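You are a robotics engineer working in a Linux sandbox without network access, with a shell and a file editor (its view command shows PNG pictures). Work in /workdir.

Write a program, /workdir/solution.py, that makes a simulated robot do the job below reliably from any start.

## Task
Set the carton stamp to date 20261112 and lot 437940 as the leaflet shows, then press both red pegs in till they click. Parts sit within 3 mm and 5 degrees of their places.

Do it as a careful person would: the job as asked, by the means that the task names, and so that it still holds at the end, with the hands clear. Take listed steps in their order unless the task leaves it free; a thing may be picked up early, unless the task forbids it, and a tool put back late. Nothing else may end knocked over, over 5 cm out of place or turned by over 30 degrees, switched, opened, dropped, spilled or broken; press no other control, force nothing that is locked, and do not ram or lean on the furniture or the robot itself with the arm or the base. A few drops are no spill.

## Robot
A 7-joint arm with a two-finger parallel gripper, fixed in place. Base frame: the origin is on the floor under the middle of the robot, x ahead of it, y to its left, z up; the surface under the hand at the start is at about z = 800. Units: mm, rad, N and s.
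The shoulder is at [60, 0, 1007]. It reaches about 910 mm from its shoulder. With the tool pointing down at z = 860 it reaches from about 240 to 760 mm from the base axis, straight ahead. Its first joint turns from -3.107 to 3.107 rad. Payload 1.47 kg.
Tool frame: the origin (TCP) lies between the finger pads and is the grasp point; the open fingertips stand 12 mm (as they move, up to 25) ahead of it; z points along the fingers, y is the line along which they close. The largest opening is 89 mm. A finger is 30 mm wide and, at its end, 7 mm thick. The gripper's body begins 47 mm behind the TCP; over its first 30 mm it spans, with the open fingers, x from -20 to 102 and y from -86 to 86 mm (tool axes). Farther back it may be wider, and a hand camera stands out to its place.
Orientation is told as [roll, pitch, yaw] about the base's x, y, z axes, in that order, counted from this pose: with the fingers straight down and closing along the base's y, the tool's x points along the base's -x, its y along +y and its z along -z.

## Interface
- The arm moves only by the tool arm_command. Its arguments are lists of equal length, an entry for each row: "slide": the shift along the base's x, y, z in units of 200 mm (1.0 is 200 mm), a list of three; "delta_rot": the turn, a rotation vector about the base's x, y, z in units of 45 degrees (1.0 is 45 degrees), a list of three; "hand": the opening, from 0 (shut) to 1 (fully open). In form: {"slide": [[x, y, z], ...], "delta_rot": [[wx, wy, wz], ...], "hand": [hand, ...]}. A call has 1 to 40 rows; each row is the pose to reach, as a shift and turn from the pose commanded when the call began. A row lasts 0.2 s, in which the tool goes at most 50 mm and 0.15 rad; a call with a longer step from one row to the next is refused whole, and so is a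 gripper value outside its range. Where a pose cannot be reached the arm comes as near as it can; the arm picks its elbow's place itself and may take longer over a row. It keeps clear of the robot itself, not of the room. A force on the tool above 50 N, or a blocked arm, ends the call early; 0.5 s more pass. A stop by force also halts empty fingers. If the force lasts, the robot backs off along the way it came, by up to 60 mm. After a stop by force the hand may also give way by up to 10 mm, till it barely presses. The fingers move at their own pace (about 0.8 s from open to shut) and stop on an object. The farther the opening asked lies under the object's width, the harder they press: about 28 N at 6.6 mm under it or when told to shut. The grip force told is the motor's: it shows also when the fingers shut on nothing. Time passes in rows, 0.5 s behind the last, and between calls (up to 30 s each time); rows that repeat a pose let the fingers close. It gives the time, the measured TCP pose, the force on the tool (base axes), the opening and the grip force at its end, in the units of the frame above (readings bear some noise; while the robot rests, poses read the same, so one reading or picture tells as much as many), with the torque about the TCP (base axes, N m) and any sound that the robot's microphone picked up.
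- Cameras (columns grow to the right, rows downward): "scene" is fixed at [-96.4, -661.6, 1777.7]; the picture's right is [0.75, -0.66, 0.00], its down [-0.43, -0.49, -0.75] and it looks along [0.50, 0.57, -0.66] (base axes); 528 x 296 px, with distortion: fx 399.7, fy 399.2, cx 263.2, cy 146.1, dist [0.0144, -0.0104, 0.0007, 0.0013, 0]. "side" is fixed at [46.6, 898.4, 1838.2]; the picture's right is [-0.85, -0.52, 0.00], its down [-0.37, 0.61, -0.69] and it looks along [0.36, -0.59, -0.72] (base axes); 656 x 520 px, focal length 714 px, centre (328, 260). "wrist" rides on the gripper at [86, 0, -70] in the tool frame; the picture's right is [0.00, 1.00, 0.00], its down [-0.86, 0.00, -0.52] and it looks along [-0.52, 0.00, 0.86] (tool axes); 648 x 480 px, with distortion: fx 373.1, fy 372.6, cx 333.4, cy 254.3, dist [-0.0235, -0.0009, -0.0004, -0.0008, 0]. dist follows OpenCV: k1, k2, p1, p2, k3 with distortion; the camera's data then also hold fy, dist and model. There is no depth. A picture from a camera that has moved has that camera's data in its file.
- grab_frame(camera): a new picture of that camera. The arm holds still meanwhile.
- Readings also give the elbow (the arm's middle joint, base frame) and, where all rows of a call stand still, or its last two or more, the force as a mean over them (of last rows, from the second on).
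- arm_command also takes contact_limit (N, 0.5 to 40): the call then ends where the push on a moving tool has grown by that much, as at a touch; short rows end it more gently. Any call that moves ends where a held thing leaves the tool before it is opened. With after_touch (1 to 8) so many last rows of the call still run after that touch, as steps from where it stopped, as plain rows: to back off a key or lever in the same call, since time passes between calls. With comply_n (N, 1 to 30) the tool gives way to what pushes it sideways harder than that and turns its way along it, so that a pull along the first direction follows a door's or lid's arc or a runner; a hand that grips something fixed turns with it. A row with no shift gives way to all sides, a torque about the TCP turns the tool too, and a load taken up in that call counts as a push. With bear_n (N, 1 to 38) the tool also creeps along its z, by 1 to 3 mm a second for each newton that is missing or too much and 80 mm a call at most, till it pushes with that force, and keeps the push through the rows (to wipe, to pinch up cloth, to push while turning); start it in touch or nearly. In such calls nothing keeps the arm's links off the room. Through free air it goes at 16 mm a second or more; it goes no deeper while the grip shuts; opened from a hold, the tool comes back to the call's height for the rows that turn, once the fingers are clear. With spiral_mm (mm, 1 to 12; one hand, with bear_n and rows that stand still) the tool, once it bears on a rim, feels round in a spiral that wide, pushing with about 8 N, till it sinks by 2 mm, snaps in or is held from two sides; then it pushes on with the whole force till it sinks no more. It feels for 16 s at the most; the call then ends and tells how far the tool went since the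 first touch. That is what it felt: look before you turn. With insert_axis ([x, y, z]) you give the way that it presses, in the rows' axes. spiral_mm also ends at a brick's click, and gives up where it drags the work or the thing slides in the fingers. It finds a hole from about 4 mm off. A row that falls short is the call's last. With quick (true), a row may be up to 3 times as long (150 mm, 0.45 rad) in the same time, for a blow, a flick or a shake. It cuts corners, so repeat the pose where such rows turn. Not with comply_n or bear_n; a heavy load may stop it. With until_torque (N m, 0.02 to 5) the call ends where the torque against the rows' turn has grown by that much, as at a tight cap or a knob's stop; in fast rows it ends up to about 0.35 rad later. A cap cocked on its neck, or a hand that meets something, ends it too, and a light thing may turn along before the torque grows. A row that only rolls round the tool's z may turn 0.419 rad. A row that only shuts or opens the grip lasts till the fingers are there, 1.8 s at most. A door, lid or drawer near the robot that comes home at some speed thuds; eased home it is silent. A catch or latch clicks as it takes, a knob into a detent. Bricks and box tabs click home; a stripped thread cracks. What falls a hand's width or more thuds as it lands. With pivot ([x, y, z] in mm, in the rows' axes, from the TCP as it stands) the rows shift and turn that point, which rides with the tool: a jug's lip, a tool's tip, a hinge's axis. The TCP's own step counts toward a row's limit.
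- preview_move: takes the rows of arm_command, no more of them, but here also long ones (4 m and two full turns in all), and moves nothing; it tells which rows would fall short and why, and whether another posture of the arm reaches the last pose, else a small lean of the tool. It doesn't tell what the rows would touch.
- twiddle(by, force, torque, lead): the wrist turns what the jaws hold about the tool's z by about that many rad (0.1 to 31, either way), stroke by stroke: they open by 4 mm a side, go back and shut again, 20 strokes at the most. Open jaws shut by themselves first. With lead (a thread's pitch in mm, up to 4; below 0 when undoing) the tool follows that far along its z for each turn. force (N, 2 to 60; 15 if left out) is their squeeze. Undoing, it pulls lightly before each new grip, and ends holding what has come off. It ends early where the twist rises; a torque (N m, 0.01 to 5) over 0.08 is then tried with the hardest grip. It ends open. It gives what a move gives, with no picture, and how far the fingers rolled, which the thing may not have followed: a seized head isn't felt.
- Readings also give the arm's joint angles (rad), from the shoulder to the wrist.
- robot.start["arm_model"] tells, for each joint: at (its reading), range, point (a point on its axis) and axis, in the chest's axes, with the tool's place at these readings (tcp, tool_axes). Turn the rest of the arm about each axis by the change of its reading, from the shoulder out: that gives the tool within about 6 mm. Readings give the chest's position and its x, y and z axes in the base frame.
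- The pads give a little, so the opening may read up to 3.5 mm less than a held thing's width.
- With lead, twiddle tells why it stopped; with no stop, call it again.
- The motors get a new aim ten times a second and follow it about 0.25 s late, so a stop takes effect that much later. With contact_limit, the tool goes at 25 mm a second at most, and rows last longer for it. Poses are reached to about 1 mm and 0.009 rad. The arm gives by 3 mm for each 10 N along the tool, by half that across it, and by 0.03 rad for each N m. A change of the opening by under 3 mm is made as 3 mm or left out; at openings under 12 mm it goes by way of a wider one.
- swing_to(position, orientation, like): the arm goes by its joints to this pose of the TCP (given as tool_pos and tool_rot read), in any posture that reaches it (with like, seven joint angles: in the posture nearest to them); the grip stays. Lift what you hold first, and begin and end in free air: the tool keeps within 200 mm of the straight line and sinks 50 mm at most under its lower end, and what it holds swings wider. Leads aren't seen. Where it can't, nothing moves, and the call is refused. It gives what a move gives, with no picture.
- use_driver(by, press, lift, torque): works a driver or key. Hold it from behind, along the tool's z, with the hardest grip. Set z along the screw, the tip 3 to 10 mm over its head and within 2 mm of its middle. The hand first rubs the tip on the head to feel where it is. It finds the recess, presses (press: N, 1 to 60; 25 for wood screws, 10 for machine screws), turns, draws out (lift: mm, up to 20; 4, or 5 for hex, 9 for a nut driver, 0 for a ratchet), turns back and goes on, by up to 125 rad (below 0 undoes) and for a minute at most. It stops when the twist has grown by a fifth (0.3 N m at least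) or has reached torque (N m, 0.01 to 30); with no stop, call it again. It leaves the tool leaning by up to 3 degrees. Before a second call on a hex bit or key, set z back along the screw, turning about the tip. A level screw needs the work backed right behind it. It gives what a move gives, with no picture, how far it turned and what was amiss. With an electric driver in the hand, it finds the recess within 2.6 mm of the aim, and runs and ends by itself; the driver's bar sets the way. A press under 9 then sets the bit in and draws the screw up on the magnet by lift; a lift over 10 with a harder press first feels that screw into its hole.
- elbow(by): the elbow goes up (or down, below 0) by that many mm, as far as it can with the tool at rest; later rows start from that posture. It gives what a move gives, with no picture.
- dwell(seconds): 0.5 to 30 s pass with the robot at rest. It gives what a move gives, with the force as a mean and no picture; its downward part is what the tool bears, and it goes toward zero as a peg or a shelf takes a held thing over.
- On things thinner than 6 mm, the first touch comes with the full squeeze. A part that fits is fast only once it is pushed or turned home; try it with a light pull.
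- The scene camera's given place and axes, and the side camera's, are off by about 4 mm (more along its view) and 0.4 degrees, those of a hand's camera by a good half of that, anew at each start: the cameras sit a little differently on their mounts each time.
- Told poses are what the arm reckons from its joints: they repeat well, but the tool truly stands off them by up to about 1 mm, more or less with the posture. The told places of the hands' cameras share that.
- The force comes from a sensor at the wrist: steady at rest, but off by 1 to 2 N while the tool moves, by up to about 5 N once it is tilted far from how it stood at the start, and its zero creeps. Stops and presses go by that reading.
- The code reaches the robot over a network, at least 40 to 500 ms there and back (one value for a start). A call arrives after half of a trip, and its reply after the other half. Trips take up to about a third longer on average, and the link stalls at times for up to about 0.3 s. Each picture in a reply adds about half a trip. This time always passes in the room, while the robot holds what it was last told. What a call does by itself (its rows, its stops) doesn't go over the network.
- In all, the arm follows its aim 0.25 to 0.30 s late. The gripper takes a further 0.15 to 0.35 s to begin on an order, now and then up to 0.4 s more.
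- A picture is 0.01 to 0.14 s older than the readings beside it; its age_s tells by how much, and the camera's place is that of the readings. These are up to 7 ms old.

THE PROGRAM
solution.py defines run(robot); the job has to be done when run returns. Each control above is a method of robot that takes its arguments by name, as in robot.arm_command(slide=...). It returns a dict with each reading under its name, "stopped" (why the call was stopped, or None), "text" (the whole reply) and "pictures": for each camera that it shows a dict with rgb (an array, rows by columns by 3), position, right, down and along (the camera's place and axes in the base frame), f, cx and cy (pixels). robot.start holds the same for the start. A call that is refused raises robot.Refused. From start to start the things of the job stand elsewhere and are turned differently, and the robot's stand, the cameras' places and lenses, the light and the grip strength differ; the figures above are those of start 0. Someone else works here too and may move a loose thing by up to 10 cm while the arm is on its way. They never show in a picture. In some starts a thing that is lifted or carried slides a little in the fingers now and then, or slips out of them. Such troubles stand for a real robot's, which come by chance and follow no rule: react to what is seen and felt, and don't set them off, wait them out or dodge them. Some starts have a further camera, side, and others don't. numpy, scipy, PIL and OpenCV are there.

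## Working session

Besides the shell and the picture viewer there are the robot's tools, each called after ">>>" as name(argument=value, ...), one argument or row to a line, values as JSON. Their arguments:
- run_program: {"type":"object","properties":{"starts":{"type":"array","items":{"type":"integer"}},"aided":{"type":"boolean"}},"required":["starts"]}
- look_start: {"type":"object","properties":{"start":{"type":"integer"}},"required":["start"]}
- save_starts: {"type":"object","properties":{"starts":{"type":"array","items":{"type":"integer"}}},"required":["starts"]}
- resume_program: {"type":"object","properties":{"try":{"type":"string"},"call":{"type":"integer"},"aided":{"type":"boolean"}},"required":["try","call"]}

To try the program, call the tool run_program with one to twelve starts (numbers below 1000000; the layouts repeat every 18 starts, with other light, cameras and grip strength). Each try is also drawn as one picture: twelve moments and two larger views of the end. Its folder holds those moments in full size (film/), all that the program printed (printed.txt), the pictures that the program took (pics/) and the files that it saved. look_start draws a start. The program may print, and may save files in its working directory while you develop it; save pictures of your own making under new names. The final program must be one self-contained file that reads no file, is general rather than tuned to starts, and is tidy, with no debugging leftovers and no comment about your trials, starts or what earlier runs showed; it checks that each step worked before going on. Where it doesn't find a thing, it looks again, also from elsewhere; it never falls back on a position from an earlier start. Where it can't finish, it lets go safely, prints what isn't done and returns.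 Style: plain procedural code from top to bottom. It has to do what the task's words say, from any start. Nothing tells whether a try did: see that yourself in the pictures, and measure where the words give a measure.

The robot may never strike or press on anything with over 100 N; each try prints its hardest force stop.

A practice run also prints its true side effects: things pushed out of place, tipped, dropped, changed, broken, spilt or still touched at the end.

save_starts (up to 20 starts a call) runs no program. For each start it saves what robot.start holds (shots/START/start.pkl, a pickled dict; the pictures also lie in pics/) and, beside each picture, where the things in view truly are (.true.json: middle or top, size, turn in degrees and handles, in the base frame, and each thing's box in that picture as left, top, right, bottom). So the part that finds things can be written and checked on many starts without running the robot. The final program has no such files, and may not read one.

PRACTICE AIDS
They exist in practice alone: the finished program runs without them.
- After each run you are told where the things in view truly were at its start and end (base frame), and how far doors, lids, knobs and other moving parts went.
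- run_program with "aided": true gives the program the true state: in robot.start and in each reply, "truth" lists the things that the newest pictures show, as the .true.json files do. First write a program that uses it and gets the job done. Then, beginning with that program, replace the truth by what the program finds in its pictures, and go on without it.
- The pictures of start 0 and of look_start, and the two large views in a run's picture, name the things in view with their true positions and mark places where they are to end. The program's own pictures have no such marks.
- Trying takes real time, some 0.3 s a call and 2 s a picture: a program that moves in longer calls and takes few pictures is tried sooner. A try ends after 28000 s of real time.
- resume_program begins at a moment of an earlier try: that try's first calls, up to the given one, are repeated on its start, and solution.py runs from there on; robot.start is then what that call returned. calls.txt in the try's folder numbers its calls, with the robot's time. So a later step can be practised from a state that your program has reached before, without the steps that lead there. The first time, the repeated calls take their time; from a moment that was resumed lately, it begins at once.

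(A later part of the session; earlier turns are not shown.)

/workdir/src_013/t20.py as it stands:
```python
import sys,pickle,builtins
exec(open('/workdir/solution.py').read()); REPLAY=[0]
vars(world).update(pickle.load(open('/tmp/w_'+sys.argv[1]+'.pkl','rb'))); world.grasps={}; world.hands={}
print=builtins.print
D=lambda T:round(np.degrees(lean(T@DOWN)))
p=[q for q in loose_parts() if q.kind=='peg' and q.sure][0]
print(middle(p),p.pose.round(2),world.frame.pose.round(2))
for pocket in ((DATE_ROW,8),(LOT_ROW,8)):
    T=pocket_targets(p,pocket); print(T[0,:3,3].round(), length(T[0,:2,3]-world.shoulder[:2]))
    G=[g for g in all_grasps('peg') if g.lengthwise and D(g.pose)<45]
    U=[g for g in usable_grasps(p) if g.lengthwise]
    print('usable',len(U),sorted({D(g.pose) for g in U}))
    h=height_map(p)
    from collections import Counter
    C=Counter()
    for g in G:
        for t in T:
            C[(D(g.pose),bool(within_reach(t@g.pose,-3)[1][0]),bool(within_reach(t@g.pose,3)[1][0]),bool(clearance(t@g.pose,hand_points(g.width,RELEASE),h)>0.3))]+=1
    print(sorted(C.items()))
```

```bash
cd /workdir && cat src/p2.py
```

```text
# ---------------------------------------------------------------- the arm

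def read_arm_model(start):
    model, chest = start['arm_model'], np.array(start['chest position'])
    axes = np.array(model['axis'])
    world.arm = Record(at=np.array(model['at']), axes=axes / length(axes)[:, None], points=model['point'] + chest,
                       tool=pose(model['tcp'] + chest, Rotation.from_matrix(np.transpose(model['tool_axes'])).as_rotvec()))
    world.shoulder = world.arm.points[0]


def forward(joints):
    """Tool poses for rows of joint angles, with the joints' axes and points."""
    arm, moved = world.arm, np.tile(np.eye(4), (len(joints), 1, 1))
    axes, points = [], []
    for angles, at, axis, point in zip(joints.T, arm.at, arm.axes, arm.points):
        axes.append(moved[:, :3, :3] @ axis)
        points.append(place(moved, [point])[:, 0])
        moved = moved @ pose(point, np.outer(angles - at, axis)) @ pose(-point)
    return moved @ arm.tool, np.stack(axes, 1), np.stack(points, 1)


def inverse(tools, slack=0):
    """Joint angles with the elbow up for tool poses, and which poses are within easy reach, or slack mm past it."""
    tools = np.reshape(tools, (-1, 4, 4))
    wrist = tools[:, :3, 3] - 200 * tools[:, :3, 2] - world.shoulder
    joints = np.tile([0, 0.4, 0, 1.5, 0, 1.1, 0], (len(tools), 1))
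    joints[:, 0] = np.arctan2(wrist[:, 1], wrist[:, 0])
    joints[:, 6] = joints[:, 0] - np.arctan2(tools[:, 1, 1], tools[:, 0, 1]) - np.pi / 2
    free = [0, 1, 3, 4, 5, 6]
    for _ in range(14):
        reached, axes, points = forward(joints)
        miss = np.c_[tools[:, :3, 3] - reached[:, :3, 3], 200 * turn_between(reached, tools)]
        slopes = np.concatenate([np.cross(axes, reached[:, None, :3, 3] - points), 200 * axes], 2)[:, free]
        step = np.linalg.solve(slopes @ slopes.transpose(0, 2, 1) + 40 * np.eye(6), slopes @ miss[..., None])[..., 0]
        joints[:, free] += step / np.maximum(1, abs(step).max(1, keepdims=True) / 0.6)
        joints[:, :6] = np.clip(joints[:, :6], [-2.5, -1, 0, 0.3, -2.2, 0.1], [2.5, 1.9, 0, 2.95, 2.2, 2.6])
    joints[:, 6] = (joints[:, 6] + np.pi) % (2 * np.pi) - np.pi
    stretch = length(points[:, 5] - points[:, 0])
    bent = (stretch < 641 + slack) & (joints[:, 5] > 0.3 - slack / 100) & (abs(joints[:, 6]) < 2.7 + slack / 100)
    return joints, bent & (length(miss) < 1)


def within_reach(tools, slack=0):
    """Like inverse, but the poses also have to be reached from straight above."""
    tools = np.reshape(tools, (-1, 4, 4))
    joints, easy = inverse(np.vstack([tools, raised(tools, HOVER)]), slack)
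    return joints[:len(tools)], easy[:len(tools)] & easy[len(tools):]


def note(reply):
    world.reply = reply
    world.clicked |= any(sound in (reply.get('heard') or '') for sound in ('snap', 'click'))
    world.tool = pose(reply['tool_pos'], Rotation.from_euler('xyz', reply['tool_rot']).as_rotvec()) @ DOWN
    if world.held:
        world.held.pose = world.tool @ world.grip


def look():
    view = make_view(world.robot.grab_frame(camera='wrist')['pictures']['wrist'])
    world.tool = view.pose @ np.linalg.inv(world.mount)
    view.fingers = finger_shape(world.tool, world.reply['grip_width'])
    if world.held:
        world.held.pose = world.tool @ world.grip
    world.looks += 1  #D
    return view


def between(start, end, step):
    """Poses from after start to end, at most step mm and 0.14 rad apart."""
    shift, turn = end[:3, 3] - start[:3, 3], turn_between(start, end)
    count = int(max(length(shift) / step, length(turn) / 0.14)) + 1
    shares = np.arange(1, count + 1)[:, None] / count
    return list(pose(start[:3, 3] + shares * shift, shares * turn) @ pose(-start[:3, 3]) @ start)


def follow(way, step=40, **options):
    """Moves along straight lines through the poses; False if the tool was stopped or fell short."""
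    base = world.tool
    rows = [row for start, end in zip([base] + list(way), way) for row in between(start, end, step)]
    rows = np.array(rows + rows[-1:] * (step > 15))
    for first in range(0, len(rows), 40):
        part = rows[first:first + 40]
        note(world.robot.arm_command(slide=((part[:, :3, 3] - base[:3, 3]) / 200).tolist(),
                                     delta_rot=(turn_between(base, part) / (np.pi / 4)).tolist(),
                                     hand=[world.opening / 89] * len(part), **options))
        base = part[-1]
        if world.reply['stopped'] or length(world.tool[:3, 3] - base[:3, 3]) > 5:
            log('SHORT', world.reply['stopped'], (world.tool[:3, 3] - base[:3, 3]).round(1), world.reply['force'], world.reply['joint angles'])  #D
            return False
    return True


def settle(goal):
    """Takes out what the tool still stands off a pose."""
    for _ in range(2):
        if length(world.tool[:2, 3] - goal[:2, 3]) > 0.4 or length(turn_between(world.tool, goal)) > 0.012:
            follow([goal])


def shift_aim(step):
    """Shifts the pose that the arm aims at, whatever holds the tool back."""
    note(world.robot.arm_command(slide=np.outer((0.5, 1), step / 200).tolist(), delta_rot=[[0, 0, 0]] * 2,
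                                 hand=[world.opening / 89] * 2))


def ease_off(rest):
    """Gives way till the tool barely presses; the arm is springy, so the tool itself stays."""
    for _ in range(6):
        push = world.reply['force'] - rest
        if length(push) > 3:
            shift_aim(push * (0.2, 0.2, 0.45))
            log('ease', world.reply['tool_pos'], world.reply['force'])  #D


def set_opening(opening):
    world.opening = opening
    note(world.robot.arm_command(slide=[[0, 0, 0]], delta_rot=[[0, 0, 0]], hand=[opening / 89]))


# ---------------------------------------------------------------- keeping clear

def to_cells(points):
    return np.round((points[..., :2] - MAP_CORNER) / MAP_CELL).astype(np.int32)


def height_map(without=None, grow=0):
    """The top of everything on the table but one thing, grown or shrunk sideways.

    Of the frame, only the LOT block can be left out.
    """
    heights = np.full(MAP_SIZE[::-1], TABLE + 2, np.float32)
    solids = [place(thing.pose, corners(box + [[-0.8], [0.8]])) for thing in world.furniture + things()
              for box in (thing.boxes if thing is not without else thing.boxes[:thing.kind == 'frame'])]
    for points in sorted(solids, key=lambda points: points[:, 2].max()):
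        cv2.fillConvexPoly(heights, cv2.convexHull(to_cells(points)), float(points[:, 2].max()))
    return (cv2.dilate if grow > 0 else cv2.erode)(heights, disc(abs(grow) / MAP_CELL))


def surface_points(box, spacing):
    grid = np.array(list(product(*[np.linspace(low, high, int((high - low) / spacing) + 2) for low, high in zip(*box)])))
    return grid[((grid == box[0]) | (grid == box[1])).any(1)]


def hand_points(opening, gap=0):
    """Points on the gripper, its camera and the wrist, in the tool's frame, as the fingers open by a gap."""
    key = round(opening), round(gap)
    if key not in world.hands:
        spread = 52 + (opening + gap) / 2
        body = np.array([[(-25, -spread, -80), (25, spread, -45)], [(-25, -54, -150), (40, 54, -45)],
                         [(-60, -20, -121), (-25, 20, -78)], [(40, -19, -101), (111, 19, -63)],
                         [(-42, -42, -190), (42, 42, -150)], [(-62, -62, -310), (62, 62, -190)]], float)
        fingers = np.vstack([finger_shape(None, width).boxes for width in (opening - 3, opening + gap)])
        world.hands[key] = np.vstack([surface_points(box, 5) for box in fingers]
                                     + [surface_points(box, 11) for box in body[:4]]
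                                     + [surface_points(box, 22) for box in body[4:]])
    return world.hands[key]


def clearance(tools, points, heights):
    """The least height of the tool's points over what is under them."""
    points = place(tools, points)
    cells = to_cells(points).clip(0, np.array(MAP_SIZE) - 1)
    return (points[..., 2] - heights[cells[..., 1], cells[..., 0]]).min()


def withdrawn(tool, level):
    """The pose raised to a level, and drawn toward the robot as far as its reach asks."""
    if level <= tool[2, 3]:
        return tool
    inward = (world.shoulder - tool[:3, 3]) * (1, 1, 0)
    options = pose(np.outer(np.arange(0, 200, 10), inward / length(inward))) @ raised(tool, level - tool[2, 3])
    return options[inverse(options)[1].argmax()]


def joint_way(start, end):
    return forward(np.linspace(start, end, int(abs(end - start).max() / 0.03) + 2))[0]


def swing(goal, joints):
    """Goes to a pose by the joints, or by rows along the same way where that is refused."""
    turn = Rotation.from_matrix((goal @ DOWN)[:3, :3]).as_euler('xyz')
    try:
        note(world.robot.swing_to(position=goal[:3, 3].tolist(), orientation=turn.tolist(), like=joints.tolist()))
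    except world.robot.Refused:
        log('SWING REFUSED', world.tool[:3, 3].round(), goal[:3, 3].round(), world.reply['joint angles'], joints.round(2))  #D
        return follow([*joint_way(np.array(world.reply['joint angles']), joints)[3::3], goal])
    if world.reply['stopped'] or length(world.tool[:3, 3] - goal[:3, 3]) > 6: log('SWING SHORT', world.reply['text'])  #D
    return not world.reply['stopped'] and length(world.tool[:3, 3] - goal[:3, 3]) < 6


def travel(goal):
    """Goes to a pose in free air, as high over the table as the way needs; False if it isn't reached.

    The empty hand swings, which also sets the elbow right; a held part is carried low and slowly.
    """
    heights = height_map(world.held, 12)
    points = hand_points(max(world.opening, world.reply['grip_width']))
    if world.held:
        points = np.vstack([points] + [place(world.grip, surface_points(box, 8)) for box in world.held.boxes])
    lowest = min(world.tool[2, 3], goal[2, 3])
    for lift in (0, 15, 35, 60, 90, 130, 180, 240, 310):
        start, end = withdrawn(world.tool, lowest + lift), withdrawn(goal, lowest + lift)
        joints = inverse([start, end])[0]
        if world.held:
            way = joint_way(*joints)
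            way[:, 2, 3] = np.linspace(start[2, 3], end[2, 3], len(way))
            if clearance(way, points, heights) > 6:
                gaps = np.maximum(length(np.diff(way[:, :3, 3], axis=0)) / 28,
                                  length(turn_between(way[:-1], way[1:])) / 0.135).cumsum()
                marks = np.searchsorted(gaps, np.arange(0.8, gaps[-1], 0.8))
                return follow([start] * (start is not world.tool) + list(way[marks]) + [end, goal], 35)
        elif start is world.tool or clearance(joint_way(*joints), points, heights) > 8:
            if start is not world.tool:
                follow([start])
            if clearance(joint_way(np.array(world.reply['joint angles']), joints[1]), points, heights) > 8:
                return swing(end, joints[1]) and (end is goal or follow([goal]))
    log('NO WAY', world.tool[:3, 3].round(), goal[:3, 3].round())  #D
    return False


# ---------------------------------------------------------------- planning grasps

def grasps_round(centre, size, extra, inserts=False, shunned=np.zeros((0, 3))):
    """Ways to hold a box across its y with the fingers off the shunned points; less cover by the pads costs more."""
    filling = place(centre, size * np.array(list(product(np.arange(-0.45, 0.5, 0.1), repeat=3))))
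    width, face, grasps = size[1], size[0] * size[2], []
    for angle in np.radians(np.arange(-180, 180, 10)):
        aimed = centre @ pose(turn=(0, angle, 0)) @ DOWN
        inside, outside = place(np.linalg.inv(aimed), filling), place(np.linalg.inv(aimed), shunned)
        for side, depth in product((0, -4.5, 4.5, -9, 9), (-3.5, -1, 1.3, 3.5, 6, 9)):
            area = face * np.mean((abs(inside[:, 0] - side) < 14) & (inside[:, 2] < depth))
            touched = (abs(outside[:, 0] - side) < 15.5) & (outside[:, 2] < depth + 0.5)
            if area > min(100, 0.55 * face) and not touched.any():
                cost = extra + 2 * max(0, 1 - area / min(face, 230)) + 0.015 * abs(side)
                grasps.append(Record(pose=aimed @ pose((side, 0, depth - fingertip(width))), width=width,
                                     inserts=inserts, cost=cost))
    return grasps


def all_grasps(kind):
    """Ways to hold a thing by its head, knob or ends. A block is set in held lengthwise, a peg by its knob."""
    if kind not in world.grasps:
        head, grasps = SHAPES[kind][1], []
        for quarter in range(4):
            size = np.ptp(head, axis=0)[[quarter % 2, 1 - quarter % 2, 2]]
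            grasps += grasps_round(pose(head.mean(0), (0, 0, quarter * np.pi / 2)), size, 0,
                                   kind == 'block' and quarter % 2 == 0)
        if kind == 'peg':
            for yaw in np.arange(0, 6.2, np.pi / 4):
                grasps += grasps_round(pose((0, 0, 30.3), (0, 0, yaw)), (10, KNOB, 19), 0.3 * abs(np.sin(yaw)), True,
                                       surface_points(head, 2))
        if kind in HEIGHTS:
            for roll in (-np.pi / 2, np.pi / 2):
                grasps += grasps_round(pose((0, 0, HEIGHTS[kind] / 2), (roll, 0, 0)), (12, HEIGHTS[kind], 12), 1)
        world.grasps[kind] = grasps
    return world.grasps[kind]


def usable_grasps(thing):
    """The grasps that the hand can take a thing with where it is, each with its opening and cost."""
    grasps = all_grasps(thing.kind)
    tools = thing.pose @ np.array([grasp.pose for grasp in grasps])
    upper = np.nonzero((lean(tools @ DOWN) < 1.12) & (abs(tools[:, 2, 1]) < 0.7))[0]
    joints, easy = within_reach(tools[upper])
    tight, roomy = height_map(thing), height_map(thing, 3)
    usable = []
    for index, angles in zip(upper[easy], joints[easy]):
        grasp, tool = grasps[index], tools[index]
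        cost = grasp.cost + 1.5 * lean(tool @ DOWN) + 0.08 * abs(angles[6] - world.reply['joint angles'][6])
        cost += max(0, abs(angles[6]) - 2.3)
        for gap, heights, extra in ((13, roomy, 0), (9, roomy, 0.4), (7, tight, 1.2)):
            if clearance(tool, hand_points(grasp.width, gap), heights) > 0.5:
                usable.append(Record(**{**vars(grasp), 'cost': cost + extra}, opening=grasp.width + gap))
                break
    return usable


def choose(thing, grasps, targets, target_costs, seen_from=0):
    """The cheapest pair of a grasp and a target pose where the hand can let go; None if there is none.

    A plan made beforehand keeps margins, which a thing that is already held may use up.
    """
    if not len(grasps) or not len(targets):
        return None
    tools = targets[:, None] @ np.array([grasp.pose for grasp in grasps])
    leans = lean(tools @ DOWN)
    costs = np.array(target_costs)[:, None] + [grasp.cost for grasp in grasps] + 1.5 * leans
    costs += seen_from * (tools[..., :3, 0] @ world.frame.pose[:3, 0] < 0)
    rows, columns = np.nonzero((leans < 1.12) & (abs(tools[..., 2, 1]) < 0.3))
    order = np.argsort(costs[rows, columns])
    heights, slack = (height_map(thing, -1.5), 3) if thing is world.held else (height_map(thing), -3)
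    for first in range(0, min(len(order), 20000), 250):
        chunk = order[first:first + 250]
        for index in chunk[within_reach(tools[rows[chunk], columns[chunk]], slack)[1]]:
            grasp, target = grasps[columns[index]], targets[rows[index]]
            if clearance(target @ grasp.pose, hand_points(grasp.width, RELEASE), heights) > 0.3:
                return Record(grasp=grasp, target=target)
    return None


def pocket_targets(part, pocket):
    """The poses in which a part may sit in a pocket: a peg fits either way round."""
    return pocket_pose(pocket) @ pose(turn=[(0, 0, 0), (0, 0, np.pi)][:1 + (part.kind == 'peg')])


def resting_places(part):
    """Poses on the bare table for a part, with costs: upright, else lying, else on its head as it is.

    A lying part is laid across the arm's reach, with room behind its head for the leaning hand that rights it.
    """
    room = cv2.distanceTransform((height_map(part) < TABLE + 3).astype(np.uint8), cv2.DIST_L2, 5) * MAP_CELL
    upright, lying, inverted = [], [], []
    for spot in np.array(list(product(np.arange(-100, 800, 30.0), np.arange(-700, 700, 30.0), [TABLE]))):
        x, y, _ = spot - world.shoulder
        reach, free = np.hypot(x, y), room[tuple(to_cells(spot)[::-1])]
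        if 350 < reach < 670 and free > 40 and cv2.pointPolygonTest(world.worktop, spot[:2].tolist(), False) > 0:
            cost = (length(spot - middle(part)) + length(spot - world.frame.pose[:3, 3])) / 700
            cost += abs(reach - 510) / 300 + max(0, 75 - free) / 35 + part.failures * world.random.random()
            upright.append((cost, pose(spot)))
            inverted.append((cost + 20 + reach / 50, raised(pose(spot), 30) @ DOWN))
            for yaw in (-1.6, -1.3, -1.0, 1.0, 1.3, 1.6):
                laid = pose(spot, (0, 0, np.arctan2(y, x) + yaw)) @ pose(turn=(0, -np.pi / 2, 0))
                behind = room[tuple(to_cells(place(laid, [(0, 0, 70)])[0])[::-1])]
                lying.append((cost + 10 + abs(abs(yaw) - 1.3) + abs(reach - 530) / 100 + max(0, 90 - behind) / 10, laid))
    options = []
    for cost, spot in sorted(upright, key=itemgetter(0))[:16]:
        turned = spot @ pose(turn=np.outer(np.arange(0, 6.2, np.pi / 6), (0, 0, 1)))
        options += zip(cost + 0.2 * length(turn_between(turned, world.frame.pose)), turned)
    for (cost, laid), quarter in product(sorted(lying, key=itemgetter(0))[:60 * (lean(part.pose) > 0.8)], range(4)):
        options.append((cost, raised(laid, part.boxes[1, 1, quarter % 2]) @ pose((0, 0, -15), (0, 0, quarter * np.pi / 2))))
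    for (cost, spot), eighth in product(sorted(inverted, key=itemgetter(0))[:16 * (lean(part.pose) > 2.4)], range(8)):
        options.append((cost, spot @ pose(turn=(0, 0, eighth * np.pi / 4))))
    return np.array([target for _, target in options]), [cost for cost, _ in options]


def viewpoints(target, distance, count):
    """Tool poses whose camera sees a point past the fingers, from as many sides as can be reached."""
    options = [(heading, tilt, spin, far) for heading in np.arange(0, 6.2, np.pi / 6) for tilt in (0.2, 0.5, 0.8)
               for spin in (0, np.pi / 2, -np.pi / 2, np.pi) for far in (distance, distance * 1.35)]
    eyes = np.array([pose(target, (0, 0, heading)) @ pose(turn=(0, tilt, 0)) @ pose((0, 0, far), (0, 0, spin))
                     @ pose(turn=(np.pi - 0.15, 0, 0)) for heading, tilt, spin, far in options])
    tools = eyes @ np.linalg.inv(world.mount)
    joints, easy = inverse(tools)
    heights, points = height_map(world.held, 15), hand_points(45)
    easy &= lean(tools @ DOWN) < 0.9
    easy[easy] = [clearance(tool, points, heights) > 45 for tool in tools[easy]]
    merit = np.array([-0.3 * (far > distance) + 0.1 * tilt for _, tilt, _, far in options])
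    sights = (eyes[:, :3, 3] - target) / length(eyes[:, :3, 3] - target)[:, None]
    apart, last, chosen = -1.5 * np.arccos(sights[:, 2]), np.array(world.reply['joint angles']), []
    while easy.any() and len(chosen) < count:
        best = np.where(easy, apart + merit - 0.08 * abs(joints - last).max(1), -99).argmax()
        angles = length(sights - sights[best]) + 0.12 * length(turn_between(eyes[best], eyes))
        apart, last = np.minimum(apart, angles) if chosen else angles, joints[best]
        easy[best] = False
        chosen.append(tools[best])
    return chosen
```

```bash
cd /workdir && sed -n 1,290p src/p3.py
```

```text
# ---------------------------------------------------------------- looking round

def views_of(target, distance, count):
    return [look() for tool in viewpoints(target, distance, count) if travel(tool)]


def overview(bearing, offset):
    """Pictures of a sector of the table, taken from high up along a near and a far arc."""
    spin = np.pi / 2 * np.sign(world.reply['joint angles'][6] or 1)
    near = [(420 + offset, 0.12, turn) for turn in (-0.66, -0.22, 0.22, 0.66)]
    far = [(600 + offset, 0.3, turn) for turn in (0.76, 0.38, 0, -0.38, -0.76)]
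    views = []
    for reach, tilt, turn in near + far:
        eye = (pose(world.shoulder * (1, 1, 0), (0, 0, bearing + turn)) @ pose((reach, 0, TABLE + 370), (0, -tilt, 0))
               @ pose(turn=(0, 0, spin - np.pi / 2)) @ pose(turn=(np.pi, 0, 0)))
        tool = eye @ np.linalg.inv(world.mount)
        if inverse(tool)[1][0] and travel(tool):
            views.append(look())
    return views


def bearing_of(where):
    return np.arctan2(where[1, 3] - world.shoulder[1], where[0, 3] - world.shoulder[0])


def survey():
    """Finds the frame, the furniture and the parts, and learns how the wrist camera sits."""
    fixed = [make_view(picture) for name, picture in world.robot.start['pictures'].items() if name != 'wrist']
    guess = find_frame(fixed)
    set_opening(14)
    for bearing in ([bearing_of(guess)] if guess is not None else []) + [0.2, 1.2, -0.8]:
        views = overview(bearing, 0)
        found = find_frame(views)
        if found is not None:
            break
    else:
        raise Stuck('the stamp frame was not found')
    if abs(bearing_of(found) - bearing) > 0.25:
        views = overview(bearing_of(found), 0)
    world.frame = new_thing('frame', found)
    balance_colours(views)
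    refine(world.frame, views, (5, 5, 0, 0, 0, 0.03), (9, 7, 5, 4, 3, 2), calibrate=True)
    find_furniture(views)
    close = views_of(middle(world.frame), 235, 4)
    share = refine(world.frame, views + close, (3, 3, 0, 0, 0, 0.02), (7, 5, 4, 3, 2, 1.5), calibrate=True)
    log('frame', world.frame.pose[:2, 3].round(1), round(share, 2), world.camera_error[:3, 3].round(1), world.cream.round(2))  #D
    notice(views + close)
    feet = [middle(part) for part in world.parts if part.known] + list(place(world.frame.pose, corners(SHAPES['frame'][0])))
    world.worktop = cv2.convexHull(np.float32(feet)[:, :2].copy())
    log('parts', ' '.join(f"{p.digit or p.kind}{'' if p.sure else '?'}" for p in world.parts))  #D


def move_seated_parts():
    for part in world.parts:
        if part.pocket:
            part.pose = world.frame.pose @ part.seat


def track_frame(view, spread=(2, 2, 0, 0, 0, 0.02)):
    """Follows the frame in a view; False if it isn't where it was, True also if little of it shows."""
    before = world.frame.pose
    if len(find_edges(view, world.frame, 2)[0]) < 110:
        return True
    share = refine(world.frame, [view], spread, (8, 5, 3, 2, 1.5))
    world.frame_share = share  #D
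    if share < 0.42:
        log('frame lost', round(share, 2))  #D
        world.frame.pose = before
        return False
    move_seated_parts()
    return True


def find_frame_again():
    for attempt in range(3):
        views = overview(bearing_of(world.frame.pose), 0) if attempt else views_of(middle(world.frame), 330, 3)
        found = find_frame(views)
        if found is not None:
            world.frame.pose = found
            move_seated_parts()
            if refine(world.frame, views, (5, 5, 0, 0, 0, 0.03), (9, 7, 5, 4, 3, 2, 1.5)) > 0.42:
                move_seated_parts()
                notice(views)
                return
    raise Stuck('the stamp frame was not found again')


def observe(views):
    """Takes in new views; False if the frame had to be looked for, which moves the arm."""
    if all([track_frame(view) for view in views]):
        notice(views)
        return True
    find_frame_again()
    return False


def examine(part):
    """Looks at a part from several sides to learn how it lies; drops it from the list if it is none."""
    point = middle(part)
    log('examine', part.kind, part.digit, point.round())  #D
    part.sure = part.examined = False
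    views = views_of(point, 200, 4)
    observe(views)
    for other in sorted(loose_parts(), key=lambda other: length(middle(other) - point)):
        spot = middle(other)
        if not other.sure and length(spot - point) < 35 and not identify(other, views):
            log('not identified', other.kind, spot.round())  #D
            forget(other)
            world.bare.append(spot)


def look_around(point):
    """Looks for a part that has left its place."""
    world.bare = []
    set_opening(14)
    observe(views_of(point * (1, 1, 0) + (0, 0, TABLE + 15), 310, 3))


def find_part(kind, digit):
    """A loose part that is, or may turn out to be, the one wanted; looks for it where none is known."""
    def distance(part):
        return length(middle(part) - middle(world.frame))

    searches = [(0, 0), (0.2, -40), (-0.2, 30), (1.0, 0), (-1.0, 0)]
    for _ in range(40):
        loose = sorted([part for part in loose_parts() if part.kind == kind],
                       key=lambda part: (part.failures, not part.sure, lean(part.pose) > 0.5, distance(part)))
        wanted = [part for part in loose if part.known and part.digit == digit]
        unread = [part for part in loose if part.known and part.digit is None]
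        vague = [part for part in loose if not part.known]
        part = (wanted or unread or vague or [None])[0]
        if part and part.sure:
            return part
        if part:
            examine(part)
        elif searches:
            log('SEARCH', kind, digit)  #D
            turn, offset = searches.pop(0)
            world.bare = []
            set_opening(14)
            observe(overview(bearing_of(world.frame.pose) + turn, offset))
        else:
            break
    raise Stuck(f'no {kind} {digit or ""} was found')


# ---------------------------------------------------------------- handling parts

def still_holding():
    """Whether the part is in the fingers; if it has fallen, looks where it went."""
    if world.reply['grip_width'] > 8:
        return True
    log('LOST', world.held.digit, world.tool[:3, 3].round(), world.reply['stopped'])  #D
    point = middle(world.held)
    forget(world.held)
    world.held = None
    follow([withdrawn(world.tool, max(world.tool[2, 3] + 20, TABLE + 120))])
    look_around(point)
    return False


def take(thing, grasp):
    """Checks a thing from above, goes down round it and grips it; False if that didn't work."""
    if world.opening < 30:
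        set_opening(36)
    if not travel(raised(thing.pose @ grasp.pose, HOVER)):
        return False
    view, point = look(), middle(thing)
    if not observe([view]):
        return False
    if all(thing is not other for other in things()):
        log('changed')  #D
        look_around(point)
        return False
    if thing is not world.frame:
        before = thing.pose  #D
        share = refine(thing, [view], (2, 2, 0, 0, 0, 0.08), (6, 4, 3, 2, 1.5))
        log('take', thing.digit or thing.kind, round(share, 2), thing.sure, (thing.pose[:3, 3] - before[:3, 3]).round(1), middle(thing).round(), 'lean', round(np.degrees(lean(thing.pose @ grasp.pose @ DOWN))), 'open', round(grasp.opening))  #D
        if share < 0.4 or not thing.sure:
            examine(thing)
            return False
    tool = thing.pose @ grasp.pose
    if clearance(tool, hand_points(grasp.width, grasp.opening - grasp.width), height_map(thing, -1.5)) < -1:
        log('no room')  #D
        return False
    world.opening = grasp.opening
    above = raised(tool, 30)
    follow([raised(tool, world.tool[2, 3] - tool[2, 3]), above], 20)
    settle(above)
    if follow([tool], 5, contact_limit=7):
        set_opening(0)
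        if -3.5 < world.reply['grip_width'] - grasp.width < 2:
            return True
        log('bad width', world.reply['grip_width'])  #D
        set_opening(grasp.opening)
    follow([withdrawn(world.tool, world.tool[2, 3] + HOVER)], 15)
    if thing is not world.frame:
        doubt(thing, point)
    look_around(point)
    return False


def twist():
    """How far the part in the fingers may be turned about its own axis: the fingers don't square a knob."""
    return 0.03 * (world.reply['grip_width'] < KNOB + 1.5)


def pick_up(part, grasp):
    if not take(part, grasp):
        return False
    view = look()
    planned = part.pose @ grasp.pose
    off = np.linalg.inv(world.tool) @ planned
    world.grip = pose(off[:3, 3] * (1, 0, 1), turn_between(np.eye(4), off) * (0, 1, 0)) @ np.linalg.inv(grasp.pose)
    part.pose, part.sightings = world.tool @ world.grip, []
    before = part.pose  #D
    share = refine(part, [view], (1, 1, 0, 0, 0, twist()), (5, 3, 2, 1.5))
    log('gripped', round(share, 2), np.degrees(turn_between(before, part.pose)).round(1), (np.linalg.inv(world.tool) @ part.pose - np.linalg.inv(world.tool) @ before)[:3, 3].round(1), off[:3, 3].round(1), np.degrees(turn_between(np.eye(4), off)).round(1), world.reply['grip_width'])  #D
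    keep('A', part=part.pose, nominal=before, kind=part.kind, digit=part.digit, tool=world.tool)  #D
    world.held, world.grip, world.grip_share = part, np.linalg.inv(world.tool) @ part.pose, share
    follow([raised(world.tool, 12), raised(world.tool, HOVER)], 15)
    return still_holding()


def measure_grip(view):
    """Fits how the part sits in the fingers where it has slid or turned; False if no fit is good."""
    part, fits = world.held, []
    before = part.pose
    keep('B', part=part.pose, kind=part.kind, digit=part.digit, tool=world.tool)  #D
    share = refine(part, [view], (1, 0.5, 0, 0, 0, twist()), (5, 3, 2, 1.5), world.tool)
    moved = length(part.pose[:3, 3] - before[:3, 3])
    log('grip', round(share, 2), round(world.grip_share, 2), round(moved, 1), np.degrees(turn_between(before, part.pose)).round(1))  #D
    if moved < 0.9 and share > 0.7 * world.grip_share:
        world.grip = np.linalg.inv(world.tool) @ part.pose
        return True
    part.pose = before
    pivot = pose(middle(part)) @ pose(-world.tool[:3, 3]) @ world.tool
    relative = np.linalg.inv(pivot) @ part.pose
    for across, along, angle in product((0, -4, 4), (0, 4, -4), (0, -0.2, 0.2, -0.45, 0.45)):
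        part.pose = pivot @ pose((across, 0, along), (0, angle, 0)) @ relative
        fits.append((refine(part, [view], (1.5, 0.7, 1, 0.015, 0.06, 0.015 + twist()), (8, 5, 3, 2, 1.5), world.tool), part.pose))
    best, part.pose = max(fits, key=lambda fit: fit[0])
    change = np.linalg.inv(pivot) @ part.pose @ np.linalg.inv(relative)  #D
    log('SLID', round(best, 2), change[:3, 3].round(1), np.degrees(turn_between(np.eye(4), change)).round(1))  #D
    if best > 0.4 and (moved > 0.9 or best > share + 0.25):
        world.grip, world.grip_share = np.linalg.inv(world.tool) @ part.pose, best
    part.pose = world.tool @ world.grip
    return best > 0.4


def let_go():
    world.held = None
    set_opening(world.reply['grip_width'] + RELEASE)
    follow([raised(world.tool, 15), withdrawn(world.tool, world.tool[2, 3] + HOVER)], 15)


def present_grasp():
    return [Record(pose=np.linalg.inv(world.grip), width=world.reply['grip_width'], cost=0)]


def set_down(part, target=None):
    """Puts the held part on the bare table, upright if it can."""
    for attempt in range(4):
        if target is None:
            plan = choose(part, present_grasp(), *resting_places(part))
            if not plan:
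                break
            target = plan.target
        arrived = travel(raised(target @ np.linalg.inv(world.grip), HOVER))
        if not still_holding():
            return
        view = look()
        measured = measure_grip(view)
        notice([view])
        tool = target @ np.linalg.inv(world.grip)
        heights = height_map(part, -1.5)
        free = clearance(target, surface_points(part.boxes[1], 5), heights) > -4
        if arrived and free and clearance(tool, hand_points(world.reply['grip_width'], RELEASE), heights) > -1.5:
            follow([raised(tool, HOVER - 5), raised(tool, 25)], 15)
            follow([raised(tool, -2 if measured else -12)], 4, contact_limit=4)
            log('down', (world.tool[:3, 3] - tool[:3, 3]).round(1), world.reply['force'], 'lean', round(np.degrees(lean(tool @ DOWN))), round(np.degrees(lean(target))))  #D
            if not still_holding():
                return
            let_go()
            part.pose = raised(part.pose, target[2, 3] - part.pose[2, 3])
            part.sure = part.examined = measured and (part.kind == 'peg' or bool(part.digit) or lean(target) > 0.5)
            return
        target = None
```

```bash
cd /workdir && sed -n 290,560p src/p3.py; cat src/dbg.py
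```

```text
        target = None
    raise Stuck('no free place was found to put a part down')


def sits_in(part, pocket, views):
    """Whether the views show the part square and fully down in its pocket."""
    expected = part.pose
    share = refine(part, views, (1, 1, 1.5, 0.03, 0.03, 0.05), (6, 4, 3, 2, 1.5))
    offset = place(np.linalg.inv(pocket_pose(pocket)), [middle(part)])[0] - (0, 0, 15)
    turned = length(turn_between(expected, part.pose))
    log('sits', round(share, 2), offset.round(1), round(np.degrees(turned), 1))  #D
    return share > 0.4 and length(offset[:2]) < 2.2 and abs(offset[2]) < 2.5 and turned < 0.08


def check_again(part, pocket):
    views = views_of(middle(part), 210, 3)
    observe(views)
    move_seated_parts()
    return sits_in(part, pocket, views)


def press_home(tool, rest):
    """Pushes the held peg down harder and harder, giving way sideways, till it clicks."""
    for _ in range(26):
        push = world.reply['force'] - rest
        if world.clicked or push[2] > HARDEST_PUSH or world.tool[2, 3] < tool[2, 3] - 6 or world.reply['grip_width'] < 8:
            break
        shift_aim(np.r_[0.2 * push[:2], -np.clip((HARDEST_PUSH - push[2]) / 6, 1.8, 3)])
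        log('press', (world.tool[:3, 3] - tool[:3, 3]).round(1), np.degrees(turn_between(tool, world.tool)).round(1), world.reply['force'], world.reply['torque'], extra_text())  #D
        if world.reply['stopped']:
            break


def lower_into(tool, kind, search):
    """Lowers the held part to where the tool seats it, feeling for the pocket; True if it went in."""
    above = raised(tool, RIM - SEAT + 5)
    follow([raised(tool, world.tool[2, 3] - tool[2, 3]), above], 15)
    settle(above)
    rest, world.clicked = np.array(world.reply['force']), False
    local = lambda: (world.frame.pose[:3, :3].T @ (world.tool[:3, 3] - tool[:3, 3])).round(1)  #D
    at = local()  #D
    follow([raised(tool, -1.5)], 2.5, contact_limit=6)
    log('in', kind, at, local(), world.reply['force'], 'lean', round(np.degrees(lean(tool @ DOWN))), world.reply['grip_width'], extra_text())  #D
    for gap, rows, options in ((2, 9, {}), (ON_RIM[kind], 2, {'spiral_mm': search})):
        if world.tool[2, 3] - tool[2, 3] > gap:
            note(world.robot.arm_command(slide=[[0, 0, 0]] * rows, delta_rot=[[0, 0, 0]] * rows, hand=[0] * rows,
                                         bear_n=8, insert_axis=[0, 0, -1], **options))
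            log('spiral' if options else 'bear', local(), world.reply['force'], extra_text())  #D
    entered = world.tool[2, 3] - tool[2, 3] < ON_RIM[kind]
    if entered and kind == 'peg':
        press_home(tool, rest)
    ease_off(rest)
    return world.clicked if kind == 'peg' else entered


def insert(part, pocket):
    """Sets the held part into its pocket, a peg till it clicks; where that fails, it is put on the table."""
    for attempt in range(5):
        targets = pocket_targets(part, pocket)
        plan = choose(part, present_grasp(), raised(targets, 3), [0] * len(targets))
        if not plan:
            log('no insertion')  #D
            break
        seat = np.linalg.inv(world.frame.pose) @ raised(plan.target, -3)
        arrived = travel(raised(world.frame.pose @ seat @ np.linalg.inv(world.grip), HOVER - SEAT))
        if not still_holding():
            return False
        view = look()
        if not measure_grip(view):
            break
        before = world.frame.pose
        if not track_frame(view, (2, 2, 1, 0.003, 0.003, 0.02)):
            find_frame_again()
            if not world.held or not still_holding():
                return False
            continue
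        log('frame', pocket, round(world.frame_share, 2), (world.frame.pose[:3, 3] - before[:3, 3]).round(1))  #D
        tool = world.frame.pose @ seat @ np.linalg.inv(world.grip)
        world.frame.pose = levelled(world.frame.pose)
        hand = hand_points(plan.grasp.width, RELEASE)
        if not arrived or clearance(raised(tool, 3), hand, height_map(part, -1.5)) < -1.5:
            log('no room in')  #D
            continue
        entered = lower_into(tool, part.kind, 2 + attempt)
        if not world.clicked and not still_holding():
            return False
        if entered:
            let_go()
            part.pocket, part.seat = pocket, seat
            view = look()
            found = observe([view])
            move_seated_parts()
            if part.kind == 'peg': sits_in(part, pocket, [view])  #D
            if part.kind == 'peg' or not found or sits_in(part, pocket, [view]) or check_again(part, pocket):
                move_seated_parts()
                return True
            doubt(part, middle(part))
            return False
        follow([raised(world.tool, 15), raised(tool, HOVER - SEAT)], 10)
    if still_holding():
        set_down(part)
    return False


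def levelled(where):
    return pose(where[:3, 3] * (1, 1, 0) + (0, 0, TABLE), (0, 0, np.arctan2(where[1, 0], where[0, 0])))


def pockets_in_reach(shift, pockets):
    grasps = pose((0, 0, 22), [(0, angle, 0) for angle in np.radians(np.arange(-30, 31, 10))]) @ DOWN @ pose((0, 0, -25))
    grasps = np.vstack([grasps, pose(turn=(0, 0, np.pi)) @ grasps])
    tools = pose(shift) @ np.array([pocket_pose(pocket) for pocket in pockets])[:, None] @ grasps
    return within_reach(tools, -3)[1].reshape(len(pockets), -1).any(1).all()


def slide_frame(shift):
    """Slides the frame over the table by its LOT block."""
    grasps = usable_grasps(world.frame)
    if grasps:
        reached = within_reach(pose(shift) @ world.frame.pose @ np.array([grasp.pose for grasp in grasps]))[1]
        grasps = [grasp for grasp, easy in zip(grasps, reached) if easy] or grasps
    if grasps and take(world.frame, min(grasps, key=lambda grasp: grasp.cost)):
        start = world.tool
        follow([pose(shift) @ start], 3, contact_limit=30)
        log('dragged', shift.round(1), (world.tool[:3, 3] - start[:3, 3]).round(1), world.reply['force'])  #D
        before = world.frame.pose
        world.frame.pose = levelled(pose(world.tool[:3, 3] - start[:3, 3]) @ before)
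        move_seated_parts()
        let_go()
        observe(views_of(middle(world.frame), 260, 2))
        world.frame_shift = world.frame_shift + world.frame.pose[:3, 3] - before[:3, 3]


def draw_frame_near(pockets):
    """Where some pockets are out of reach, slides the frame closer, as little as will do."""
    for attempt in range(4):
        if pockets_in_reach((0, 0, 0), pockets):
            return
        inward = pose(turn=(0, 0, bearing_of(world.frame.pose)))
        shifts = [(inward @ pose(turn=(0, 0, angle)))[:3, 0] * -far for far in range(10, 130, 5) for angle in (0, 0.5, -0.5)]
        shifts = [shift * (1 + 8 / length(shift)) for shift in shifts if pockets_in_reach(shift, pockets)][:9]
        rim = np.array(along_rectangle(-126, 126, -63, 63, 3, 4))[:, :3]
        heights = height_map(world.frame)
        heights[heights == heights[tuple(to_cells(middle(world.frame))[::-1])]] = TABLE
        free = [shift for shift in shifts if clearance(pose(shift) @ world.frame.pose, rim, heights) > 0]
        if shifts:
            slide_frame((free or shifts)[0])
    raise Stuck('the frame is out of reach')


def over_frame(part, margin):
    return (abs(place(np.linalg.inv(world.frame.pose), [middle(part)])[0, :2]) < (122 + margin, 59 + margin)).all()


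def clear_away(part):
    """Moves a part to a free place and rights it as far as one grasp can; False if it can't be taken."""
    plan = choose(part, usable_grasps(part), *resting_places(part))
    if plan and pick_up(part, plan.grasp):
        set_down(part, plan.target)
    return bool(plan)


def fill(pocket, kind, digit, open_pockets):
    """Gets the right part into one pocket, by way of the table where it lies badly."""
    for attempt in range(18):
        draw_frame_near(open_pockets)
        unclear = [part for part in loose_parts() if over_frame(part, 15) and not part.sure]
        if unclear:
            examine(unclear[0])
            continue
        fallen = [part for part in loose_parts() if over_frame(part, 0)]
        part = fallen[0] if fallen else find_part(kind, digit)
        part.failures += 0.1
        plan = None
        if (part.kind, part.digit) == (kind, digit) and lean(part.pose) < 0.7:
            targets = pocket_targets(part, pocket)
            grasps = [grasp for grasp in usable_grasps(part) if grasp.inserts]
            plan = choose(part, grasps, targets, [0] * len(targets), 0.15)
        if plan:
            if pick_up(part, plan.grasp) and insert(part, pocket):
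                return part
        elif not clear_away(part):
            log('BLOCKED', part.digit, middle(part).round())  #D
            part.failures += 1
            near = sorted([other for other in loose_parts() if other is not part and (other.digit or '?') not in SPARES
                           and length(middle(other) - middle(part)) < 120],
                          key=lambda other: length(middle(other) - middle(part)))
            if not near or not near[0].sure:
                examine((near or [part])[0])
            elif not any(clear_away(other) for other in near if other.sure):
                examine(part)
    raise Stuck(f'the {kind} {digit or ""} could not be set in')


def unseated(parts):
    """Those of the parts that fresh pictures of the frame don't show in their pockets."""
    views = views_of(middle(world.frame), 250, 3)
    if not observe(views):
        views = views_of(middle(world.frame), 250, 3)
    wrong = []
    for part in parts:
        digit, turned, _ = face_reading(part, views) if part.digit else (None, False, 0)
        if turned or digit not in (None, part.digit) or not sits_in(part, part.pocket, views):
            wrong.append(part)
        move_seated_parts()
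    return wrong


def retire():
    """Leaves nothing in the fingers and takes the hand up and away from the work."""
    if world.held:
        part = world.held
        try:
            set_down(part)
        except Stuck:
            follow([raised(world.tool, TABLE - middle(part)[2])], 3, contact_limit=4)
    if world.opening == 0 and world.reply['grip_width'] > 8:
        let_go()
    follow([withdrawn(world.tool, TABLE + 200)])


def begin(robot):
    vars(world).update(robot=robot, frame=None, leaflet=None, furniture=[], parts=[], bare=[], held=None, opening=89, clicked=False,
                       edges={}, hands={}, grasps={}, frame_shift=np.zeros(3), camera_error=np.eye(4), cream=np.array([0, 0.07]),
                       templates=digit_templates(), random=np.random.default_rng(0))
    world.looks = 0  #D
    note(robot.start)
    read_arm_model(robot.start)
    world.mount = np.linalg.inv(world.tool) @ make_view(robot.start['pictures']['wrist']).pose


def run(robot):
    robot = recorded(robot)  #D
    begin(robot)
    digits = {(DATE_ROW, index): digit for index, digit in enumerate(DATE)}
    digits.update({(LOT_ROW, index + 2): digit for index, digit in enumerate(LOT)})
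    if PEGS_ONLY: digits = {}  #D
    locks = [(DATE_ROW, 8), (LOT_ROW, 8)]
    done = {}
    try:
        survey()
        for check in range(3):
            for pocket, digit in digits.items():
                if pocket not in done:
                    done[pocket] = fill(pocket, 'block', digit, [key for key in [*digits, *locks] if key not in done])
            wrong = unseated(list(done.values()))
            if not wrong:
                break
            for part in wrong:
                log('UNSEATED', part.pocket)  #D
                del done[part.pocket]
                doubt(part, middle(part))
        else:
            raise Stuck('some blocks do not stay in their pockets')
        for pocket in locks:
            done[pocket] = fill(pocket, 'peg', None, [key for key in locks if key not in done])
        for attempt in range(3):
            if length(world.frame_shift) > 20:
                slide_frame(-0.85 * world.frame_shift)
        for part in unseated(list(done.values())):
            del done[part.pocket]
    except (Stuck, robot.Refused) as problem:
        print('Stopped:', problem)
    retire()
    missing = [f"{'date' if row == DATE_ROW else 'lot'} {index + 1}" for row, index in [*digits, *locks]
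               if (row, index) not in done]
    if missing:
        print('Not done, by row and pocket:', ', '.join(missing))
    else:
        print(f'The stamp is set to date {DATE} and lot {LOT}, and both pegs have clicked.')


import builtins, time, pickle
PEGS_ONLY = False
CAP = [1600]
def log(*a):
    line = f"{world.reply['clock']:.0f}s L{getattr(world, 'looks', 0)} " + ' '.join(str(x) for x in a)
    if globals().get('REPLAY'): return builtins.print(line[:200]) if world.reply['clock'] >= REPLAY[0] else None
    with open('trace.txt', 'a') as f: f.write(line + '\n')
def print(*a):
    if a[0] in ('find_frame', 'leaflet', 'carton', 'board', 'gone', 'identify'): log(*a)
    else: builtins.print(*a)
def extra_text():
    keys = ('clock', 'tool_', 'force', 'torque', 'grip_', 'grasp_', 'joint', 'elbow', 'chest')
    return [l for l in world.reply['text'].split('\n') if not l.startswith(keys)]
def keep(tag, **k):
    if globals().get('REPLAY'): return
    with open('keep.pkl', 'ab') as f: pickle.dump(dict(k, tag=tag, look=world.looks, error=world.camera_error, frame=world.frame.pose, cream=world.cream, width=world.reply['grip_width']), f)
class recorded:
    def __init__(s, robot):
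        s.robot, s.start, s.Refused = robot, robot.start, robot.Refused
        s.dump(dict(robot.start))
    def dump(s, x):
        if globals().get('REPLAY'): return
        with open('replies.pkl', 'ab') as f: pickle.dump(x, f)
    def __getattr__(s, name):
        def call(**k):
            if world.reply['clock'] > CAP[0] and not world.held:
                CAP[0] = 1e9
                raise Stuck('debug time cap')
            try: r = getattr(s.robot, name)(**k)
            except s.Refused:
                s.dump((name, k, {'refused': True, 'text': ''})); raise
            s.dump((name, k, {key: ({c: {a: b for a, b in p.items() if a != 'rgb'} for c, p in v.items()} if key == 'pictures' else v) for key, v in r.items()}))
            return r
        return call
```

```bash
cd /workdir && ls; ls runs 2>/dev/null | tail -12; cat sm.sh; ./sm.sh 015 187 188 189 | head -80; cat src/t19.py src/t20.py
```

```text
build.py
dv.py
lib0.py
pg.sh
pics
pm.py
rp.py
runs
shots
sm.sh
solution.py
src
src_013
start0
sub.py
tools_mont.py
tr.sh
view
014_start6
014_start7
015_start180
015_start181
015_start182
015_start183
015_start184
015_start185
015_start186
015_start187
015_start188
015_start189
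#!/bin/bash
# summary of unusual events
for r in "${@:2}"; do f=runs/$1_start$r/trace.txt; echo "== $r  in:$(grep -c ' in [bp]' $f) bear:$(grep -c ' bear ' $f) spiral:$(grep -c ' spiral ' $f)"; grep -v " frame (\| grip 0\| in [bp]\| sits 0\.[5-9]\| gripped 0\.[3-9]\| take [0-9a-z]* 0\.[4-9].* True\| spiral \| bear \|find_frame\|leaflet\|carton\|board\| press \| ease \|new block\|new peg\|gone block None\|left the tool.*\[\|L13 frame\| parts \|as much as was asked\| down .*lean\|examine peg\|identify peg None 0.0 .0\.[5-9]" $f | cut -c1-105 | sed 's/  */ /g; s/stopped in row.*//' | head -${N:-40}; done
== 187  in:20 bear:7 spiral:6
426s L59 LOST 9 [455. -64. 892.] 
438s L62 examine block None [ 359. -116. 814.]
454s L66 identify block None 0.0 [0.83 0.83 0.83 0.83 0.54] [ 360.4 -112.6 815.3] [ 0. 0. -1.]
481s L69 SLID 0.87 [ 1.8 0. -0.6] [-0.3 1.4 -0.1]
500s L70 changed
513s L73 examine block None [449. 271. 814.]
530s L77 identify block 9 0.9 [0.83 0.83 0.52 0.52 0.52] [449.4 271.8 814.5] [-0. 1. 0.]
615s L87 SLID 0.75 [-2.6 0.2 4.4] [0.1 2.4 0.1]
648s L91 SLID 0.61 [-0.1 -0. 3.7] [ 0.1 -1.6 -0. ]
== 188  in:16 bear:7 spiral:3
154s L28 SLID 0.86 [ 1.1 0. -2.1] [0.2 0.3 0. ]
346s L52 examine block None [502. 394. 814.]
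359s L56 identify block 3 0.91 [0.83 0.83 0.5 0.5 0.43] [501.9 394.5 810.1] [-1. 0.02 -0.02]
400s L61 LOST 3 [443. 400. 882.] 
414s L64 examine block None [523. 378. 814.]
428s L68 identify block 3 0.86 [0.84 0.52 0.41 0.41 0.33] [522.1 378.5 813.1] [-0.92 0. 0.39]
505s L78 SLID 0.79 [0.8 0. 0.9] [-0.1 -0.2 -0. ]
814s L120 LOST None [503. 255. 899.] 
== 189  in:16 bear:4 spiral:4
80s L19 SHORT None [-83. 252.4 -0.4] [0.4, 0.0, -0.1] [0.833, 1.251, 0.211, 0.393, 0.312, 1.401, -1.222
80s L20 no room in
176s L34 examine block None [479. 293. 814.]
216s L42 examine block 1 [559. 484. 816.]
303s L58 examine block None [489. 485. 814.]
316s L62 identify block 3 0.88 [0.72 0.72 0.44 0.44 0.43] [490.3 488.1 811.2] [-1. 0. -0.01]
454s L83 SLID 0.68 [-0.4 0. 3.4] [ 0. -1.1 0.1]
exec(open('/workdir/src/replay.py').read())
e=replay(sys.argv[1],1e9,float(sys.argv[2]))
print=builtins.print
pickle.dump({k:v for k,v in vars(world).items() if k not in('robot',)},open('/tmp/w_'+sys.argv[1]+'.pkl','wb'))
import sys,pickle,builtins,time
exec(open('/workdir/solution.py').read()); REPLAY=[0]
vars(world).update(pickle.load(open('/tmp/w_'+sys.argv[1]+'.pkl','rb'))); world.grasps={}; world.hands={}
print=builtins.print
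np.set_printoptions(suppress=True)
D=lambda T:round(np.degrees(lean(T@DOWN)))
p=[q for q in loose_parts() if q.kind=='peg' and q.sure][0]
t=time.time(); print(len(all_grasps('peg')),len(all_grasps('block')),time.time()-t)
t=time.time(); U=usable_grasps(p); print(len(U),time.time()-t)
for pocket in ((DATE_ROW,8),(LOT_ROW,8)):
    T=pocket_targets(p,pocket)
    plan=choose(p,[g for g in U if g.inserts],T,[0,0],0.15)
    print(plan and (D(plan.grasp.pose),plan.grasp.cost,plan.grasp.pose.round(2)))
t=time.time(); plan=choose(p,U,*resting_places(p)); print(time.time()-t, plan and (D(p.pose@plan.grasp.pose),plan.grasp.width,plan.target.round(2)))
```

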